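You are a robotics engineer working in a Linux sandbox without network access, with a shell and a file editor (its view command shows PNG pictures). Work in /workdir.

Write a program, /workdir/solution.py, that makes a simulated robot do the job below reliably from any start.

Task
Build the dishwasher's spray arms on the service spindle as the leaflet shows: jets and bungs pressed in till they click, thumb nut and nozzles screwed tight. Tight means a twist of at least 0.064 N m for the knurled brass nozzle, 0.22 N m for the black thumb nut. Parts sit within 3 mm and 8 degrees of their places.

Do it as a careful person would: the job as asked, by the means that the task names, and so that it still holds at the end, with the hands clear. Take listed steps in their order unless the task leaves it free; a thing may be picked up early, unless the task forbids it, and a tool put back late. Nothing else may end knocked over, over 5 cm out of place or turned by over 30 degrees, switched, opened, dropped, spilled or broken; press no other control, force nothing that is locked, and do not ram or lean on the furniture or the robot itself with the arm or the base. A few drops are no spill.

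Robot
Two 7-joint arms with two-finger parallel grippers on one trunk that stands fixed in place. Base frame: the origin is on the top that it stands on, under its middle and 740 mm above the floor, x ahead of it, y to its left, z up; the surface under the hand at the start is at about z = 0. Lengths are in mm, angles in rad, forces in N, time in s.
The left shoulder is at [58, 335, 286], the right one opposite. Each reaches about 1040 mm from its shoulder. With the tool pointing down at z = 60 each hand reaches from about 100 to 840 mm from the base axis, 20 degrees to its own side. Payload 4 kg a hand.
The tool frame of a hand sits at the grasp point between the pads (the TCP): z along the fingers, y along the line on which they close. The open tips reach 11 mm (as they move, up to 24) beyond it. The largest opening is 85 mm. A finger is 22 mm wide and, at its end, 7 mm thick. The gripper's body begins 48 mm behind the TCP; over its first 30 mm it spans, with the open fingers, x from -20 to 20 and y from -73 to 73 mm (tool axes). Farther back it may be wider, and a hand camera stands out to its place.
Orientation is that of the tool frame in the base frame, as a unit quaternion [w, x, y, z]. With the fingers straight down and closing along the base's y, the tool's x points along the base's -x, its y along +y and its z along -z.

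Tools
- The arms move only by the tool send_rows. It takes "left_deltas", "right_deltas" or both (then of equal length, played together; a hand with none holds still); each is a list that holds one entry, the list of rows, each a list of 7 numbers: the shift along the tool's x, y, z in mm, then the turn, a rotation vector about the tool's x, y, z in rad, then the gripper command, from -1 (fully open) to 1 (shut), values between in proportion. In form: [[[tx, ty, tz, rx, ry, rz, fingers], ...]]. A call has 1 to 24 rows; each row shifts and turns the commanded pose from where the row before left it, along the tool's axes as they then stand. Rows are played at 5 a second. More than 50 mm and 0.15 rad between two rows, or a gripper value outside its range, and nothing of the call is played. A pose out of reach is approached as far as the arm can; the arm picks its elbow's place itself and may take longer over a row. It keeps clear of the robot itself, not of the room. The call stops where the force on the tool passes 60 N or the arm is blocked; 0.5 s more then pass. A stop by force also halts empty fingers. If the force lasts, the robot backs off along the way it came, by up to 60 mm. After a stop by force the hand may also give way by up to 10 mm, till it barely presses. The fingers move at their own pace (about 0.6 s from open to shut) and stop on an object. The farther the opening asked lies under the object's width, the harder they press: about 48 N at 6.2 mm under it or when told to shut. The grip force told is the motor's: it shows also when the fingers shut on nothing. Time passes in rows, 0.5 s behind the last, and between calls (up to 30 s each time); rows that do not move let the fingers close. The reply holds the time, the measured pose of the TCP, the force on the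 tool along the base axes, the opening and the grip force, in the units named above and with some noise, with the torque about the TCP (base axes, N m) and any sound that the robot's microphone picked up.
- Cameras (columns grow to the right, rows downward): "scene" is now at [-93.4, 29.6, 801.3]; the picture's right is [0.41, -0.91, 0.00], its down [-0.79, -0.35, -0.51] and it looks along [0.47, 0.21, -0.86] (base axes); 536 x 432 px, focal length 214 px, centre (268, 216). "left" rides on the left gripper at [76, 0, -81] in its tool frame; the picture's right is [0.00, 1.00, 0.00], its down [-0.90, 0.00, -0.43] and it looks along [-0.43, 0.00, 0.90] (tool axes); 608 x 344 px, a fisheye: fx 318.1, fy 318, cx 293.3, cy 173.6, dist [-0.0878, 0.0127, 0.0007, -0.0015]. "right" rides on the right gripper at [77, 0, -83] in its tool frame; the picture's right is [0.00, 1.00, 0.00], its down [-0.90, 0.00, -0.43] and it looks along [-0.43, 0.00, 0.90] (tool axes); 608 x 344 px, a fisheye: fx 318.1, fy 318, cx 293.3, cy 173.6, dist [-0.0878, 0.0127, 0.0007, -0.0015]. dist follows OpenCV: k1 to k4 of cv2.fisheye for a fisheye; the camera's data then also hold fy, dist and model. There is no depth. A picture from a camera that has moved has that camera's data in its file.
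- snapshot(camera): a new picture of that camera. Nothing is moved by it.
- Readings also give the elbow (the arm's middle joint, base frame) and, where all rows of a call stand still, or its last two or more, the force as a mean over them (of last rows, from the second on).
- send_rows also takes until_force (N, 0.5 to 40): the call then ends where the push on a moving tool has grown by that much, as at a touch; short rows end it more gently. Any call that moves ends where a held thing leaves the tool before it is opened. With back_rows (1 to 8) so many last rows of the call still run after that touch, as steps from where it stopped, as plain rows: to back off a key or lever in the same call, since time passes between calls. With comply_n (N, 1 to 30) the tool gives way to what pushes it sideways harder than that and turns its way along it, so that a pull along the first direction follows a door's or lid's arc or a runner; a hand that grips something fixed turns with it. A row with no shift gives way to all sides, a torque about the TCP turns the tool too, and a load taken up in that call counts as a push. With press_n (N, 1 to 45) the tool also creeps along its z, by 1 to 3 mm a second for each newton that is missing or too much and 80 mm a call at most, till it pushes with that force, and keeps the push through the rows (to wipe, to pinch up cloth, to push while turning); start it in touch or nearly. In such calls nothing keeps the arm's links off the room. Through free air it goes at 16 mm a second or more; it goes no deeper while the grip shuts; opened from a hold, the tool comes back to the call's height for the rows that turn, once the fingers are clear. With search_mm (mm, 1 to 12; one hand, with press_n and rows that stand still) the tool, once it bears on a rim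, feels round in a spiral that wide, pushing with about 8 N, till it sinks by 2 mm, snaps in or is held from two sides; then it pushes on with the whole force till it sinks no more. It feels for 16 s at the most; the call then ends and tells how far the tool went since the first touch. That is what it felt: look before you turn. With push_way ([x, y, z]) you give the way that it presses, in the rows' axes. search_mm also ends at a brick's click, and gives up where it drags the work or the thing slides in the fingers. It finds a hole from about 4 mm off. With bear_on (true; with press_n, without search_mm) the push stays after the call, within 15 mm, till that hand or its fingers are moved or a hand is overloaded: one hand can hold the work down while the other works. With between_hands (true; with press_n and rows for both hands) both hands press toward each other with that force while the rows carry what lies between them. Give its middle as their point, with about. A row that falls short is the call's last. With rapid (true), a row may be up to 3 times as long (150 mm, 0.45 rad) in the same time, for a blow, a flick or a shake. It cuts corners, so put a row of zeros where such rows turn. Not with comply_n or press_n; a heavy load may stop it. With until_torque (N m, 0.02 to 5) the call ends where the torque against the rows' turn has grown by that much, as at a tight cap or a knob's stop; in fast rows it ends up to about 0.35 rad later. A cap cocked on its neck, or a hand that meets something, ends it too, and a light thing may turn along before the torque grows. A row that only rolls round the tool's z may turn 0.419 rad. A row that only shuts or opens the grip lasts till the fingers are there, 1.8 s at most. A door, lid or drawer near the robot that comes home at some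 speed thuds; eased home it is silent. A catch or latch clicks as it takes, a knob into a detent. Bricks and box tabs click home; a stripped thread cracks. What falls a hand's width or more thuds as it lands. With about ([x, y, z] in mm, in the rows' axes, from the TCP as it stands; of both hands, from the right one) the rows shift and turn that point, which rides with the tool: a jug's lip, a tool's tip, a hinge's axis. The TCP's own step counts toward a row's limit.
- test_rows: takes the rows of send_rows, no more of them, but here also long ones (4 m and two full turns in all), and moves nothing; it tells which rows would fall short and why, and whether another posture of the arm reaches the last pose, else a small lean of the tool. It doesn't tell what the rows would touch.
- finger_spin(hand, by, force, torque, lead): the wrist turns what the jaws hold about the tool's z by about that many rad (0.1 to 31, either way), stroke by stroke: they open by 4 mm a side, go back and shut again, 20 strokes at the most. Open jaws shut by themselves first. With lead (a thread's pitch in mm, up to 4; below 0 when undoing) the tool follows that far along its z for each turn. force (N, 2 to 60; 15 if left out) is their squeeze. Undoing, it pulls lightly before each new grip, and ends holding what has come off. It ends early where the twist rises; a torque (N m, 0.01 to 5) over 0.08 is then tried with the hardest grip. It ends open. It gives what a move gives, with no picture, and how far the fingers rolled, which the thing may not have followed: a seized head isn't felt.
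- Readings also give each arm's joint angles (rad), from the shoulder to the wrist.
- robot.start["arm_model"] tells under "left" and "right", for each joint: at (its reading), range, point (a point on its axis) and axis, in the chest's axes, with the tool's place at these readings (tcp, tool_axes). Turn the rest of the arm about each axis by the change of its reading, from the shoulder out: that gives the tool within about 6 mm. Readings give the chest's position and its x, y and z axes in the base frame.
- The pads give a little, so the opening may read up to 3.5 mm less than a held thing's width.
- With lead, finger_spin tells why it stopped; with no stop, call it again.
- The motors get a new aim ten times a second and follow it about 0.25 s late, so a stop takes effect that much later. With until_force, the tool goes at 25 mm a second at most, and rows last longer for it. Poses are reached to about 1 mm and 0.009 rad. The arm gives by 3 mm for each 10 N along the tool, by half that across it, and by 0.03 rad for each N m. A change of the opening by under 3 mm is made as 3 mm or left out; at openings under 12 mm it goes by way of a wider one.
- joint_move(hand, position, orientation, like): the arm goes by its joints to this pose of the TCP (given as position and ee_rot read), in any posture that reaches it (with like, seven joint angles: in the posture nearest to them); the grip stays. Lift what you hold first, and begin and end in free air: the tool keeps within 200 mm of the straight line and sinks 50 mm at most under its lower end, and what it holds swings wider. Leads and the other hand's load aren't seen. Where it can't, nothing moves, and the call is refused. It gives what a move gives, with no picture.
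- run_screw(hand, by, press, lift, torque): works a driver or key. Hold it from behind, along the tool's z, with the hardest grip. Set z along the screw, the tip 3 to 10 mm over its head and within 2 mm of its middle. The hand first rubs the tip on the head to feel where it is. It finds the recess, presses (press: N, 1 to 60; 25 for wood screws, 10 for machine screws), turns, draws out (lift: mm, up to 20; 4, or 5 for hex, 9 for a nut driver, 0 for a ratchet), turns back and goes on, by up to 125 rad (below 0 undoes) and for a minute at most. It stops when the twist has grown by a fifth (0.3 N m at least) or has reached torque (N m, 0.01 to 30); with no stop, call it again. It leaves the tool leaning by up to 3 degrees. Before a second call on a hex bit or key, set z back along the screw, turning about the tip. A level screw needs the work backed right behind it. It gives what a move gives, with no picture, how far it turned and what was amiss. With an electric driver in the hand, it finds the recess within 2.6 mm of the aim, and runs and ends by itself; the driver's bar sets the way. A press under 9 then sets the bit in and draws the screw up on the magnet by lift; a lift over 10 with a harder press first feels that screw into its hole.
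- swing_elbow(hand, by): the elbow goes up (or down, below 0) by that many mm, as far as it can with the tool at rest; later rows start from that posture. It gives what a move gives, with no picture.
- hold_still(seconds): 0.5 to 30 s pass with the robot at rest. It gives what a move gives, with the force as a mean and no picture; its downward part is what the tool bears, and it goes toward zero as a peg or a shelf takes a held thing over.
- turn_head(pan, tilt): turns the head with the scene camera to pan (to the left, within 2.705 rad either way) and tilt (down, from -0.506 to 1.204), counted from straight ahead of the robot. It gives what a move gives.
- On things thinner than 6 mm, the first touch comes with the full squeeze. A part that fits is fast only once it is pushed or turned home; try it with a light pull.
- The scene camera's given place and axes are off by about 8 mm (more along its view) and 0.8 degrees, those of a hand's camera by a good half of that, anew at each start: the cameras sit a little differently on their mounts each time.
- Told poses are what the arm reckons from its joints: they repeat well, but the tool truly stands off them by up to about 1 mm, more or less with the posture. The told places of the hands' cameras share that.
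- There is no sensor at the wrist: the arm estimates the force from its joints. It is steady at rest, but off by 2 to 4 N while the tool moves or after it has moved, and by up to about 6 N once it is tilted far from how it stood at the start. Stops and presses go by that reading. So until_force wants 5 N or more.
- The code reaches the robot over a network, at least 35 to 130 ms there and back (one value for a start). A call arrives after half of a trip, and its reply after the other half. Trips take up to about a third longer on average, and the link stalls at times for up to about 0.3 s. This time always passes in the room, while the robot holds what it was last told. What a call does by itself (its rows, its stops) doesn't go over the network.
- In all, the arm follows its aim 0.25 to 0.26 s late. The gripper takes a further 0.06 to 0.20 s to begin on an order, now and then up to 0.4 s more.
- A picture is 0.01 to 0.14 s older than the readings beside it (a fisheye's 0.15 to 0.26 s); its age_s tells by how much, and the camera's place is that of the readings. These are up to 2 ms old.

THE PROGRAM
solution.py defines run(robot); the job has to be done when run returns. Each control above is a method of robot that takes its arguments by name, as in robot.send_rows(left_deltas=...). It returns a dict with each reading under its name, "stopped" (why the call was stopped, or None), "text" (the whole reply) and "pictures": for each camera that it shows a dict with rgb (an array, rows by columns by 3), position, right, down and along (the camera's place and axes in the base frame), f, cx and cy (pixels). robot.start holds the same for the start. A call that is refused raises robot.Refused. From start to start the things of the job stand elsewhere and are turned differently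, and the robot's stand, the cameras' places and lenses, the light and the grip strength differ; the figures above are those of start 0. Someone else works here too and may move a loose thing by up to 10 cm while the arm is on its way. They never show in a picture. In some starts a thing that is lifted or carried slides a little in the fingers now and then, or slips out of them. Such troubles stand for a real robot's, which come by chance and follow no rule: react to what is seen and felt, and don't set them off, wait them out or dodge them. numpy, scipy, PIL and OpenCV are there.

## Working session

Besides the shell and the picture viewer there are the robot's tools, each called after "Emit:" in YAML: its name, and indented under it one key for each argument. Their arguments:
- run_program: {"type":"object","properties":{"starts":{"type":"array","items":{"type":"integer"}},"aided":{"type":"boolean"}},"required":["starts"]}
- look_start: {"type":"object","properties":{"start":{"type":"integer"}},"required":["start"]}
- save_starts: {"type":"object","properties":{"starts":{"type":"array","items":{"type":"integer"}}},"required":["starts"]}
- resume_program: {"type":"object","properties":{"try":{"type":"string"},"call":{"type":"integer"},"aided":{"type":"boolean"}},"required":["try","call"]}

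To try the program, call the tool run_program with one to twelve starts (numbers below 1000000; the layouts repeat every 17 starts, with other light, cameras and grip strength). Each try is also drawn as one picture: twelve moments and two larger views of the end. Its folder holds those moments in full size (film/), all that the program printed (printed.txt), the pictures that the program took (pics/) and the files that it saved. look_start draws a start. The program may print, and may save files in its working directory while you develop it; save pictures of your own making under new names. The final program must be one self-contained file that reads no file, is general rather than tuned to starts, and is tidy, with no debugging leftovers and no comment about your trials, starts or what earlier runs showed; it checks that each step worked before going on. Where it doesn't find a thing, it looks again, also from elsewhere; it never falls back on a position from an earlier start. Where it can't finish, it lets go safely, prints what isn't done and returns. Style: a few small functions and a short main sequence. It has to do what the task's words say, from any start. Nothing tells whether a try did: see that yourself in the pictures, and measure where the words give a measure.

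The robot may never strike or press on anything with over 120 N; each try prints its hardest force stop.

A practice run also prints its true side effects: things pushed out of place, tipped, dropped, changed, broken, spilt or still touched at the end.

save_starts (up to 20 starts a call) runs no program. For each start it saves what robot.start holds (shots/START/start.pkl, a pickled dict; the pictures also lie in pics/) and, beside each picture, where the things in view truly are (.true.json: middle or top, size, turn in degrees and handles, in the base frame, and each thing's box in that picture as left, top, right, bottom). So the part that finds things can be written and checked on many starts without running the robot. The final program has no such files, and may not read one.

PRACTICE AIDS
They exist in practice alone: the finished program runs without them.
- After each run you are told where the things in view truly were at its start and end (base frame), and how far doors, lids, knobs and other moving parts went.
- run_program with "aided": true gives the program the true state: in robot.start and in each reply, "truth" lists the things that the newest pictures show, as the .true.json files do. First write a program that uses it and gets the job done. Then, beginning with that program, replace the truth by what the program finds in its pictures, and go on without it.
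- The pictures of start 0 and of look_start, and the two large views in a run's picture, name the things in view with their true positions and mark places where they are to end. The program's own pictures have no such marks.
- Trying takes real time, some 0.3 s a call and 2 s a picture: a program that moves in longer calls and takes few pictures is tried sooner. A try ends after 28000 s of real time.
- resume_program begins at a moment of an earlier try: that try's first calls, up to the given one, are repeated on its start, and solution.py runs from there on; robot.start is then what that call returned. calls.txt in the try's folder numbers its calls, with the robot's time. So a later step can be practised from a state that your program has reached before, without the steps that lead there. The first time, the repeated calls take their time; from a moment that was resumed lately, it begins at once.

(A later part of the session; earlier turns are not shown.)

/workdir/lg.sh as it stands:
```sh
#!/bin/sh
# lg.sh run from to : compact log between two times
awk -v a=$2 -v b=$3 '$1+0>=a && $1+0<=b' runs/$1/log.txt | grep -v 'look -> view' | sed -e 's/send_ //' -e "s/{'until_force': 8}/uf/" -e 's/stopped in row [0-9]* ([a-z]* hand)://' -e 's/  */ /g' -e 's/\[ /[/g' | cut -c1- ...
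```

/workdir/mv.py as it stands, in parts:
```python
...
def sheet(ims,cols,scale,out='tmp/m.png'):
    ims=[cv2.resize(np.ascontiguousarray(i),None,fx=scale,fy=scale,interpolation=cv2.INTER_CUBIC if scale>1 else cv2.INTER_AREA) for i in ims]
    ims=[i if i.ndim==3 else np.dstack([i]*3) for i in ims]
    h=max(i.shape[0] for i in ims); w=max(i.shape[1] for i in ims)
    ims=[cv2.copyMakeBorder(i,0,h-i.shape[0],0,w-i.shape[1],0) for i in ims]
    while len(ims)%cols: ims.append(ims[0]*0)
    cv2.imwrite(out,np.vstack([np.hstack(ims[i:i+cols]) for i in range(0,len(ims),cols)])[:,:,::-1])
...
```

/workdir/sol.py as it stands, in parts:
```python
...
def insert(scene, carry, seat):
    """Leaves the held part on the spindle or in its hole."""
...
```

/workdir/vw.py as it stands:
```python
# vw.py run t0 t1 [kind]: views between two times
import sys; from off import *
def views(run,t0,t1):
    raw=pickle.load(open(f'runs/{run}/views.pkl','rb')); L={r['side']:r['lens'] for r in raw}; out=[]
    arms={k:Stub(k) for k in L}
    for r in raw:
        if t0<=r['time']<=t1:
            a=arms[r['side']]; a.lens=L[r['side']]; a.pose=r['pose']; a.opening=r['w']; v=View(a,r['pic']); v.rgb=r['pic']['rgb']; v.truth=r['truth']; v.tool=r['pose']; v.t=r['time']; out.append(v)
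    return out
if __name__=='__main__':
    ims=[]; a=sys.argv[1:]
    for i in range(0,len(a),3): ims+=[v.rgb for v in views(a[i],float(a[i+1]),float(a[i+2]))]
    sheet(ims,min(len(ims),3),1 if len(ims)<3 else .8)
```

```bash
cd /workdir; ./lg.sh 043_start112 195 230 230 | tail -14; echo; ./lg.sh 043_start120 300 480 200 | grep -v " joint " | head -90
```

```text
 205.2 #98 r uf [390.4 -29.5 94.6] F [-2.4 -0.3 4.8] w 24.8 g55 
 206.2 #99 r [390.5 -29.5 93.4] F [-1.6 -0.4 2. ] w 39.6 g0 
 207.2 #100 r [390.6 -29.5 105.2] F [-1.2 -0.2 1.3] w 39.6 g0 
 208.4 #101 r [390.6 -29.4 177.6] F [0.9 -1.7 1.2] w 39.6 g0 
 208.4 plan_moving -> thumb nut [503.7 -45.3 8.9] tilt 180 hd 98.4 by right tilt 0/0 grip 2.0 cost 2.2/2.4 spare 14/14 to [240. 59.5 28.1] (6.7s)
 208.4 take [503.7 -45.3 28. ]
 219.8 #102 joint r [503.2 -45.5 177.8] F [-1.1 0.7 1.6] w 39.6 g0 
 221.4 #103 r [505. -45.3 73.1] F [-2. -1.4 2.6] w 48.4 g0 
 221.4 close_look -> thumb nut [506.6 -45.9 8.9] tilt 180 hd 112.2 moved [2.9 -0.6 0. ] TRUE err [2.6 -1.9 -0.1] tilt 0 yaw 8 (0.0s)
 222.8 #105 r [505.4 -45.9 51.8] F [-1.6 0.7 3.3] w 48.4 g0 
 224.6 #106 r uf [506.8 -45.6 27.7] F [-2.5 1.3 2.8] w 48.4 g0 
 226.0 #107 r [507.6 -45.7 27.9] F [-2.4 1.2 2.3] w 33.2 g17 
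 227.4 #108 r [507.5 -45.6 40.3] F [0.1 -0.4 1.8] w 30.8 g0 stops so far: 1, the hardest at 60 N | the force on the tool passed its limit at 60 N (the readings are from after the stop); the commanded pose is now the measured one
 227.4 Traceback (most recent call last):

 308.1 #151 l [414.1 169. 153.3] F [1. 1.8 -1.6] w 25.9 g57 
 308.9 #152 l [414.1 168.9 153.6] F [1.2 1.8 -1.6] w 25.9 g57 
 311.7 #153 l uf [415.7 169.9 113.4] F [0.3 1.5 4.9] w 25.9 g57 
 313.2 #154 l [415.6 169.9 113.4] F [0.7 0.9 0.7] w 40.9 g0 
 314.4 #155 l [415.7 169.9 123.5] F [1. 1.6 -0.1] w 40.9 g0 
 315.6 #156 l [415.9 169.8 175.4] F [1.9 1.5 0.5] w 40.9 g0 
 315.6 seek ('thumb nut', array([270. , 49.4, 9. ]))
 318.4 #158 l [312.8 54.2 188. ] F [1.9 1.7 -2. ] w 84.8 g0 
 324.5 #161 l [252.6 9.5 188.3] F [1.7 2.9 0. ] w 84.8 g0 
 324.5 seek -> thumb nut [271.1 49.5 9. ] tilt 180 hd -131.3 score 1.05 TRUE err [0.1 -0.5 0. ] tilt 180 yaw -152 (1.0s)
 324.5 fit_part ('thumb nut', 0, 0)
 324.5 plan_building -> None (0.0s)
 324.5 plan_moving -> thumb nut [271.1 49.5 9. ] tilt 180 hd -131.3 by left tilt 45/45 grip 0.0 cost 0.2/1.7 spare 14/14 to [286.6 -40.6 25.4] (3.3s)
 324.5 take [268.1 41.6 25.6]
 332.5 #164 l [268. 41.7 70.7] F [0.9 3.3 -1.5] w 48.1 g0 
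 332.5 close_look -> thumb nut [271.1 49.5 9. ] tilt 180 hd -131.3 moved [0. -0. 0.] TRUE err [-28.9 44.5 0. ] tilt 180 yaw -155 (0.0s)
 333.9 #166 l [268.4 41.5 50. ] F [2.1 0.1 0.5] w 48.1 g0 
 335.9 #167 l uf [268.2 41.6 26. ] F [1.4 1.5 0.5] w 48.1 g0 
 336.9 #168 l [268.1 41.6 26. ] F [1.3 1.4 0.4] w 32.0 g0 
 338.1 #169 l [268.2 41.6 26. ] F [1.1 1.6 0.5] w 28.8 g0 
 339.4 #170 l [268.1 41.6 26. ] F [1.4 1.4 0.5] w 24.8 g0 
 341.0 #171 l [268.1 41.6 26. ] F [1.3 1.6 0.5] w 48.1 g0 
 341.0 !! SETBACK the fingers missed the thumb nut
 342.1 #172 l [267.2 41.4 37.6] F [1.7 1.7 -1. ] w 48.1 g0 
 344.1 #173 l [267.6 41.7 169.7] F [0.2 1.3 -0.5] w 48.1 g0 
 344.1 seek ('thumb nut', array([271.1, 49.5, 9. ]))
 350.0 #175 l [315.6 54.9 199.8] F [2.1 0.7 -0.6] w 84.8 g0 
 356.6 #178 l [254.3 9.3 188. ] F [2.1 2.2 -1.6] w 84.8 g0 
 356.6 seek -> thumb nut [299.7 4.9 9. ] tilt 180 hd -27.6 score 1.00 TRUE err [-0.3 -0.1 0. ] tilt 180 yaw -155 (0.9s)
 356.6 fit_part ('thumb nut', 0, 0)
 356.6 plan_building -> None (0.0s)
 356.6 plan_moving -> thumb nut [299.7 4.9 9. ] tilt 180 hd -27.6 by left tilt 45/45 grip 0.0 cost 0.2/1.8 spare 14/14 to [286.6 -40.6 25.4] (3.0s)
 356.6 take [295.8 -2.6 25.6]
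 364.2 #181 l [295. -2.1 69.5] F [2.2 0.2 -3. ] w 48.1 g0 
 364.2 close_look -> thumb nut [299.1 4.4 9. ] tilt 180 hd -31.8 moved [-0.6 -0.5 -0. ] TRUE err [-0.9 -0.6 0. ] tilt 180 yaw -155 (0.2s)
 365.9 #183 l [295.6 -2.6 50.3] F [1.2 0.5 0.5] w 48.1 g0 
 367.9 #184 l uf [295.2 -3.7 25.1] F [-1.4 1.3 -1.3] w 48.1 g0 
 368.8 #185 l [295.3 -3.9 25.3] F [-1.1 1.5 -1.6] w 33.7 g17 
 370.0 #186 l [295.5 -4.1 37.3] F [0.2 0.2 0. ] w 33.7 g17 
 371.0 #187 l [295.5 -4.4 71.6] F [1. 0.3 -1.5] w 33.7 g17 
 371.0 put_down [286.6 -40.6 25.4]
 381.0 #192 l [286.4 -40. 43.5] F [0.2 1.1 0.2] w 33.7 g16 
 382.6 #193 l uf [286.7 -41. 27.1] F [-0.1 1.8 6.5] w 33.7 g16 
 383.9 #194 l uf [286.7 -40.6 24.6] F [0.4 1.9 6.5] w 32.8 g16 
 385.2 #195 l [286.8 -40.6 24.4] F [0.6 1. -0.9] w 48.4 g0 
 386.4 #196 l [286.4 -40.8 33.1] F [1. 0.8 -1.3] w 48.4 g0 
 388.3 #197 l [286.2 -40.5 166.7] F [-0.6 0.6 -0.7] w 48.4 g0 
 388.3 plan_building -> thumb nut [270. -40.6 17. ] tilt 90 hd -0.0 by left tilt 16/74 grip 0.0 cost 0.6/0.4 spare 14/14 to [394.8 177.7 137.4] (0.9s)
 388.3 take [253.6 -40.6 26.6]
 393.9 #199 l [254.3 -40.2 71.2] F [1.3 1.6 -0.6] w 48.4 g0 
 393.9 close_look -> thumb nut [270.1 -41.7 17. ] tilt 90 hd -0.2 moved [0.1 -1.1 -0. ] TRUE err [0.1 -0.7 -0. ] tilt 90 yaw 90 (0.1s)
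 395.3 #201 l [253. -41.8 50.3] F [1.5 1.8 -0.7] w 48.4 g0 
 397.1 #202 l uf [253.9 -41.4 27.4] F [0.1 2.2 -1.3] w 48.4 g0 
 398.1 #203 l [253.9 -41.3 27.2] F [0.1 2.2 -1.6] w 32.8 g7 
 399.1 #204 l [253.9 -41.3 27.3] F [0. 2.2 -1.1] w 32.8 g21 
 400.5 #205 l [254. -42.1 39.6] F [1. 1.2 1. ] w 32.8 g27 
 401.5 #206 l [254. -41.6 67.2] F [1.5 0.1 -3.2] w 32.8 g26 
 401.5 insert ('thumb nut', 0, 0, array([394.8, 177.7, 137.4]))
 410.6 #211 l [394.7 178. 153.9] F [-2.3 0.5 0.1] w 32.8 g26 
 411.6 #212 l [394.4 178.1 153.9] F [-2.3 0.6 0.1] w 32.8 g58 
 413.3 #213 l uf [394.4 178.2 142.8] F [-0.5 0.9 -0.9] w 32.8 g58 FORCE
 414.4 #214 l uf [394.4 178.1 142.8] F [0.5 0. -0.3] w 32.8 g58 FORCE
 418.7 #215 l {'press_n': 12, 'search_mm': 7} [391.7 176.7 136.1] F [-1.2 -0.5 0.1] w 32.8 g59 the left tool went since the first touch: [-3.0, -1.3, -6.5] | it sank and bears again, or is held from t
 419.5 #216 l uf [391.7 176.7 136.1] F [-1.1 -0.1 2. ] w 32.8 g58 
 420.5 #217 l [391.5 176.9 135.2] F [-1.7 -0.3 -1.8] w 48.8 g0 
 421.7 #218 l [391.4 176.6 147.4] F [-1.3 0.2 0.1] w 48.8 g0 
 422.5 #219 l [391.1 176.8 161.1] F [-2.1 1.8 -1.5] w 48.4 g0 
 422.5 screw_tight ('thumb nut', 0, 0)
 428.5 #222 l [390.1 169.7 161. ] F [1.5 1.9 2.1] w 48.8 g0 
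 430.3 #223 l uf [390.1 169.6 139.1] F [0.2 2.7 0.8] w 48.8 g0 
 431.5 #224 l [390.1 169.8 139. ] F [-0.2 3.6 1.3] w 9.5 g61 
 432.6 #225 l [390.1 169.8 139. ] F [0. 2.7 0.9] w 48.1 g0 
 432.6 clear_seat ('thumb nut', 0, 0)
 433.6 #226 l [389.3 170.2 151.4] F [1. 0.5 -0.5] w 48.1 g0 
 434.6 #227 l [389.4 169.3 177.3] F [1.1 0. -0.3] w 48.1 g0 
 439.0 #229 l [390. 170.1 160.5] F [-0.2 0.9 -0.9] w 70.0 g0 
 440.7 #230 l uf [390.4 169.3 138.6] F [0. 2.5 1.1] w 70.0 g0 
 441.9 #231 l [389.7 169.3 138.5] F [0.7 1.3 0.6] w 48.8 g0 
 443.2 #232 l [389.7 169.3 138.5] F [0.5 1.4 0.7] w 46.1 g0 
 444.5 #233 l [389.7 169.3 138.5] F [0.6 1.3 0.9] w 42.8 g0 
 445.7 #234 l [389.7 169.2 138.4] F [0.4 1.5 0.7] w 38.9 g0 
 447.0 #235 l [389.8 169.2 138.4] F [0.5 1.4 0.7] w 36.0 g0 
 448.3 #236 l [389.8 169.2 138.4] F [0.5 1.3 0.8] w 32.8 g0 
 449.6 #237 l [389.8 169.2 138.4] F [0.6 1.4 0.7] w 30.1 g0 
 450.8 #238 l [389.8 169.2 138.3] F [0.6 1.2 0.8] w 26.8 g0 
 452.1 #239 l [389.8 169.3 139.3] F [0.4 1.5 0.9] w 22.9 g0 
 453.4 #240 l [389.8 169.3 139.3] F [0.6 1.4 0.9] w 20.0 g0 
 454.6 #241 l [389.8 169.3 139.3] F [0.6 1.6 0.8] w 16.7 g0 
 456.2 #242 l [389.8 169.3 139.2] F [0.5 1.4 0.9] w 70.4 g0 
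 456.2 !! SETBACK the thumb nut is not on its thread
```

```bash
cd /workdir && ./lg.sh 042_start114 313 337 250 | grep -v " joint "; ./lg.sh 043_start113 330 560 250 | grep -v " joint " | grep -A9 "insert"; ./lg.sh 041_start114 1601 1619 250 | grep -v " joint "; ./lg.sh 043_start120 401 429 400 | grep "joint\|search"; ls runs/043_start120/film
```

```text
 313.8 #158 r [222.8 60.2 107.9] F [-0.2 0. -1.3] w 32.8 g43 
 313.8 insert ('thumb nut', 0, 0, array([395.8, 61.5, 137.4]))
 328.6 #163 r [395.7 61.5 153. ] F [0.5 0. -1.8] w 32.8 g43 
 329.4 #164 r [395.5 61.5 153.5] F [0.6 0.1 -1.5] w 32.8 g42 
 331.1 #165 r uf [396.9 61.5 143.4] F [0.2 0.6 -1.5] w 32.8 g42 FORCE
 332.3 #166 r uf [394.8 61.6 136.4] F [0. 0.2 0.4] w 32.8 g42 
 333.5 #167 r [395. 61.5 135.6] F [0.6 0.9 -2.2] w 48.8 g0 
 334.6 #168 r [394.9 61.4 147.4] F [0.4 0.8 -3.9] w 48.8 g0 
 335.4 #169 r [394.5 61.3 160.1] F [-0.1 0.1 -3.3] w 48.8 g0 
 335.4 screw_tight ('thumb nut', 0, 0)
 340.7 insert ('rinse arm', 0, 0, array([429.2, 69.1, 114.2]))
 353.2 #166 l [429. 68.8 153.5] F [-0.9 -0.1 -0.8] w 24.9 g42 
 354.0 #167 l [429. 69.1 153.2] F [-1.1 -0.2 -1.3] w 24.9 g42 
 356.9 #168 l uf [429.5 69. 114.7] F [-0.3 0.3 4.2] w 24.9 g43 
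 357.7 #169 l uf [429.5 69. 114.7] F [0.4 1. 8.1] w 24.9 g42 
 359.3 #170 l [429.5 68.9 114.6] F [0.7 -1. 0.1] w 40.9 g0 
 360.5 #171 l [428.8 69.1 122.5] F [0.3 0.2 -1.4] w 40.9 g0 
 361.8 #172 l [429.4 69.8 173. ] F [-0.1 -1.4 -2.7] w 40.9 g0 
 361.8 fit_part ('thumb nut', 0, 0)
 361.8 plan_building -> thumb nut [270. 39.2 9. ] tilt 0 hd -127.2 by left tilt 0/0 grip 0.0 cost 0.7/0.0 spare 14/14 to [389.2 69.3 139.1] (1.9s)
--
 384.8 insert ('thumb nut', 0, 0, array([389.2, 69.3, 139.1]))
 400.2 #185 l [388.5 69.9 155. ] F [-1.1 -0.9 -0.5] w 33.6 g22 
 401.2 #186 l [388.4 70. 155. ] F [-1.1 -0.8 -0.6] w 33.6 g42 
 402.9 #187 l uf [389.3 69.7 145.3] F [-0.7 0.3 0.4] w 33.6 g43 FORCE
 404.1 #188 l uf [389.2 69.6 145.3] F [-1.3 0.1 0.4] w 33.6 g42 FORCE
 410.8 #189 l {'press_n': 12, 'search_mm': 7} [385. 69.8 129.4] F [-0.8 -0.6 1.5] w 33.6 g42 the left tool went since the first touch: [-4.0, 0.3, -15.6] | it sank and bears again, or is held from two sides; the commanded pose is now the measured one
 411.8 #190 l uf [385.2 69.7 137.6] F [1. -1.5 -1.5] w 33.6 g43 
 412.8 #191 l [385.2 69.6 137.6] F [1. -1.5 -1.2] w 48.5 g0 
 414.0 #192 l [384.9 69.7 149.1] F [-1. -1.4 -2.7] w 48.5 g0 
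 415.1 #193 l [385.1 69.2 176.1] F [-1. -0.7 -2.5] w 48.5 g0 
--
 523.0 insert ('thumb nut', 0, 0, array([383.3, 62.4, 135.3]))
 533.2 #262 l [383.6 63. 151.6] F [2.2 -2.5 0.8] w 33.2 g16 
 534.2 #263 l [383.6 63.1 151.5] F [2.2 -2.5 0.7] w 33.2 g42 
 535.8 #264 l uf [382.9 61.9 133.7] F [1.9 -1.1 2. ] w 33.2 g42 
 537.0 #265 l [382.9 61.9 133.6] F [2.1 -0.8 1.9] w 47.7 g0 
 538.0 #266 l [382.8 62. 146. ] F [1.9 -0.4 -1. ] w 47.7 g0 
 538.9 #267 l [382.5 62.6 158.6] F [0.6 -0.2 -0.4] w 47.7 g0 
 538.9 screw_tight ('thumb nut', 0, 0)
 551.0 #272 l [388.9 69.5 161.1] F [0.2 -0.8 -0.7] w 47.7 g0 
 552.8 #273 l uf [389.3 69.4 138.8] F [0.8 -0.6 -0.4] w 47.7 g0 
 1601.2 #670 l [251.1 26.2 155.3] F [0.2 0.3 -0.2] w 33.6 g16 
 1601.2 insert ('thumb nut', 0, 0, array([382.5, 65.2, 139.1]))
 1612.4 #675 l [382.6 64.7 155.8] F [1.1 -1.5 2.5] w 33.6 g16 
 1613.3 #676 l [382.7 64.8 155.6] F [1.4 -1.6 2.2] w 33.3 g43 
 1614.9 #677 l uf [382. 64.9 139.4] F [-2. -1. 8.6] w 32.8 g41 
 1616.3 #678 l [382. 65. 139.3] F [1.3 -1.1 3.6] w 48.0 g0 
 1617.3 #679 l [383. 65.5 148.9] F [0.8 0. 0.3] w 48.0 g0 
 1618.0 #680 l [383. 65.7 164. ] F [2. -1.3 1.2] w 48.0 g0 
 1618.0 screw_tight ('thumb nut', 0, 0)
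 403.8 #207 joint l [304.3 77.5 130.8] F [0.2 1.5 -0.8] w 32.8 g26 
 406.1 #208 joint l [294.9 139.3 160.5] F [1.1 2.4 0.1] w 32.8 g27 
 407.9 #209 joint l [311.2 146.6 160.1] F [0.2 -0.4 -0.5] w 32.8 g26 
 409.9 #210 joint l [394.9 177.2 167.1] F [-1. -0.9 -1.1] w 32.8 g27 
 418.7 #215 l {'press_n': 12, 'search_mm': 7} [391.7 176.7 136.1] F [-1.2 -0.5 0.1] w 32.8 g59 the left tool went since the first touch: [-3.0, -1.3, -6.5] | it sank and bears again, or is held from two sides; the commanded pose is now the measured one
 425.3 #220 joint l [353.1 178.3 214.9] F [0. 1.7 0.6] w 48.8 g0 
 427.5 #221 joint l [390.3 168.6 199.3] F [0.3 1.4 -0.8] w 48.8 g0 
00_0s.png
01_62s.png
02_137s.png
03_251s.png
04_388s.png
05_608s.png
06_933s.png
07_1158s.png
08_1441s.png
09_1873s.png
10_2341s.png
11_2803s.png
```

```bash
cd /workdir && cat > tmp/q28.py <<'E'
import sys; sys.path.insert(0,'/workdir')
from vw import *
V=views('043_start120',364,365)+views('043_start120',393,394)+views('043_start120',457,500)[:4]
for v in V: print(v.t,[(t['centre'],t['tilt'],t['yaw']) for t in v.truth if 'nut' in t['name']])
sheet([v.rgb for v in V],3,.85)
E
python3 tmp/q28.py
```

```text
364.2 [([300.0, 5.0, 9.0], 180, -155.0)]
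393.9 [([270.0, -41.0, 17.0], 90, 90.0)]
469.7 [([379.0, 111.0, 68.0], 180, -129.0)]
476.0 [([379.0, 111.0, 68.0], 180, -129.0)]
484.5 [([379.0, 111.0, 68.0], 180, -129.0)]
492.3 [([379.0, 111.0, 68.0], 180, -129.0)]
```

View /workdir/tmp/m.png

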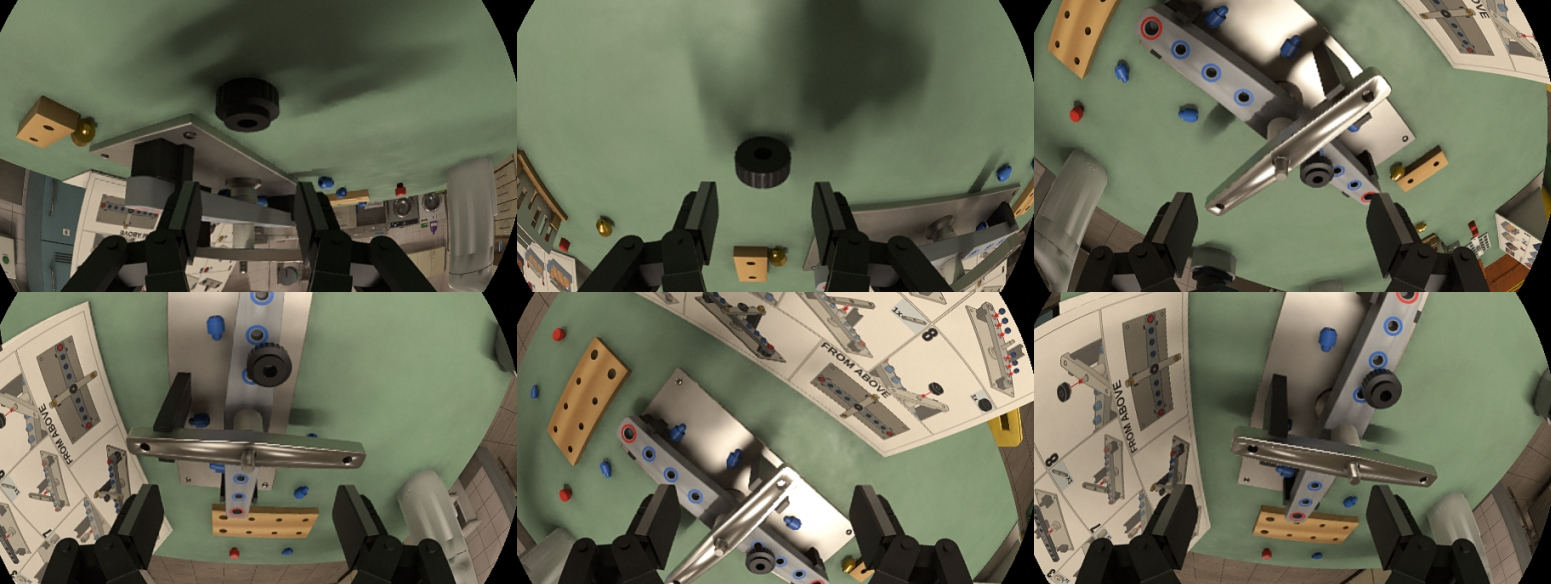

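```bash
cd /workdir && cat build.sh mk.sh && wc -l src/*.py && ls runs 2>/dev/null | tail -5; ls
```

```text
cat /workdir/src/[a-z]_*.py > /workdir/sol.py
sh /workdir/build.sh; cat /workdir/sol.py /workdir/dev.py > /workdir/solution.py; python3 -m pyflakes /workdir/sol.py 2>/dev/null; python3 -c "import ast;ast.parse(open('/workdir/solution.py').read())"
  122 src/a_geom.py
  225 src/b_arm.py
  122 src/b_kinds.py
  124 src/c_scene.py
  181 src/d_vision.py
  194 src/e_find.py
  262 src/f_plan.py
  178 src/g_look.py
  358 src/h_steps.py
 1766 total
042_start119
043_start112
043_start113
043_start119
043_start120
__pycache__
ba0.py
build.sh
core.py
core2.py
core3.py
dev.py
drop.py
ex1.py
kin0.py
lg.sh
lib0.py
meas.py
mk.sh
mkd.sh
mont.py
mv.py
off.py
ov.py
pics
runs
shots
sol.py
solution.py
src
st.py
start0
tmp
vis0.py
vw.py
```

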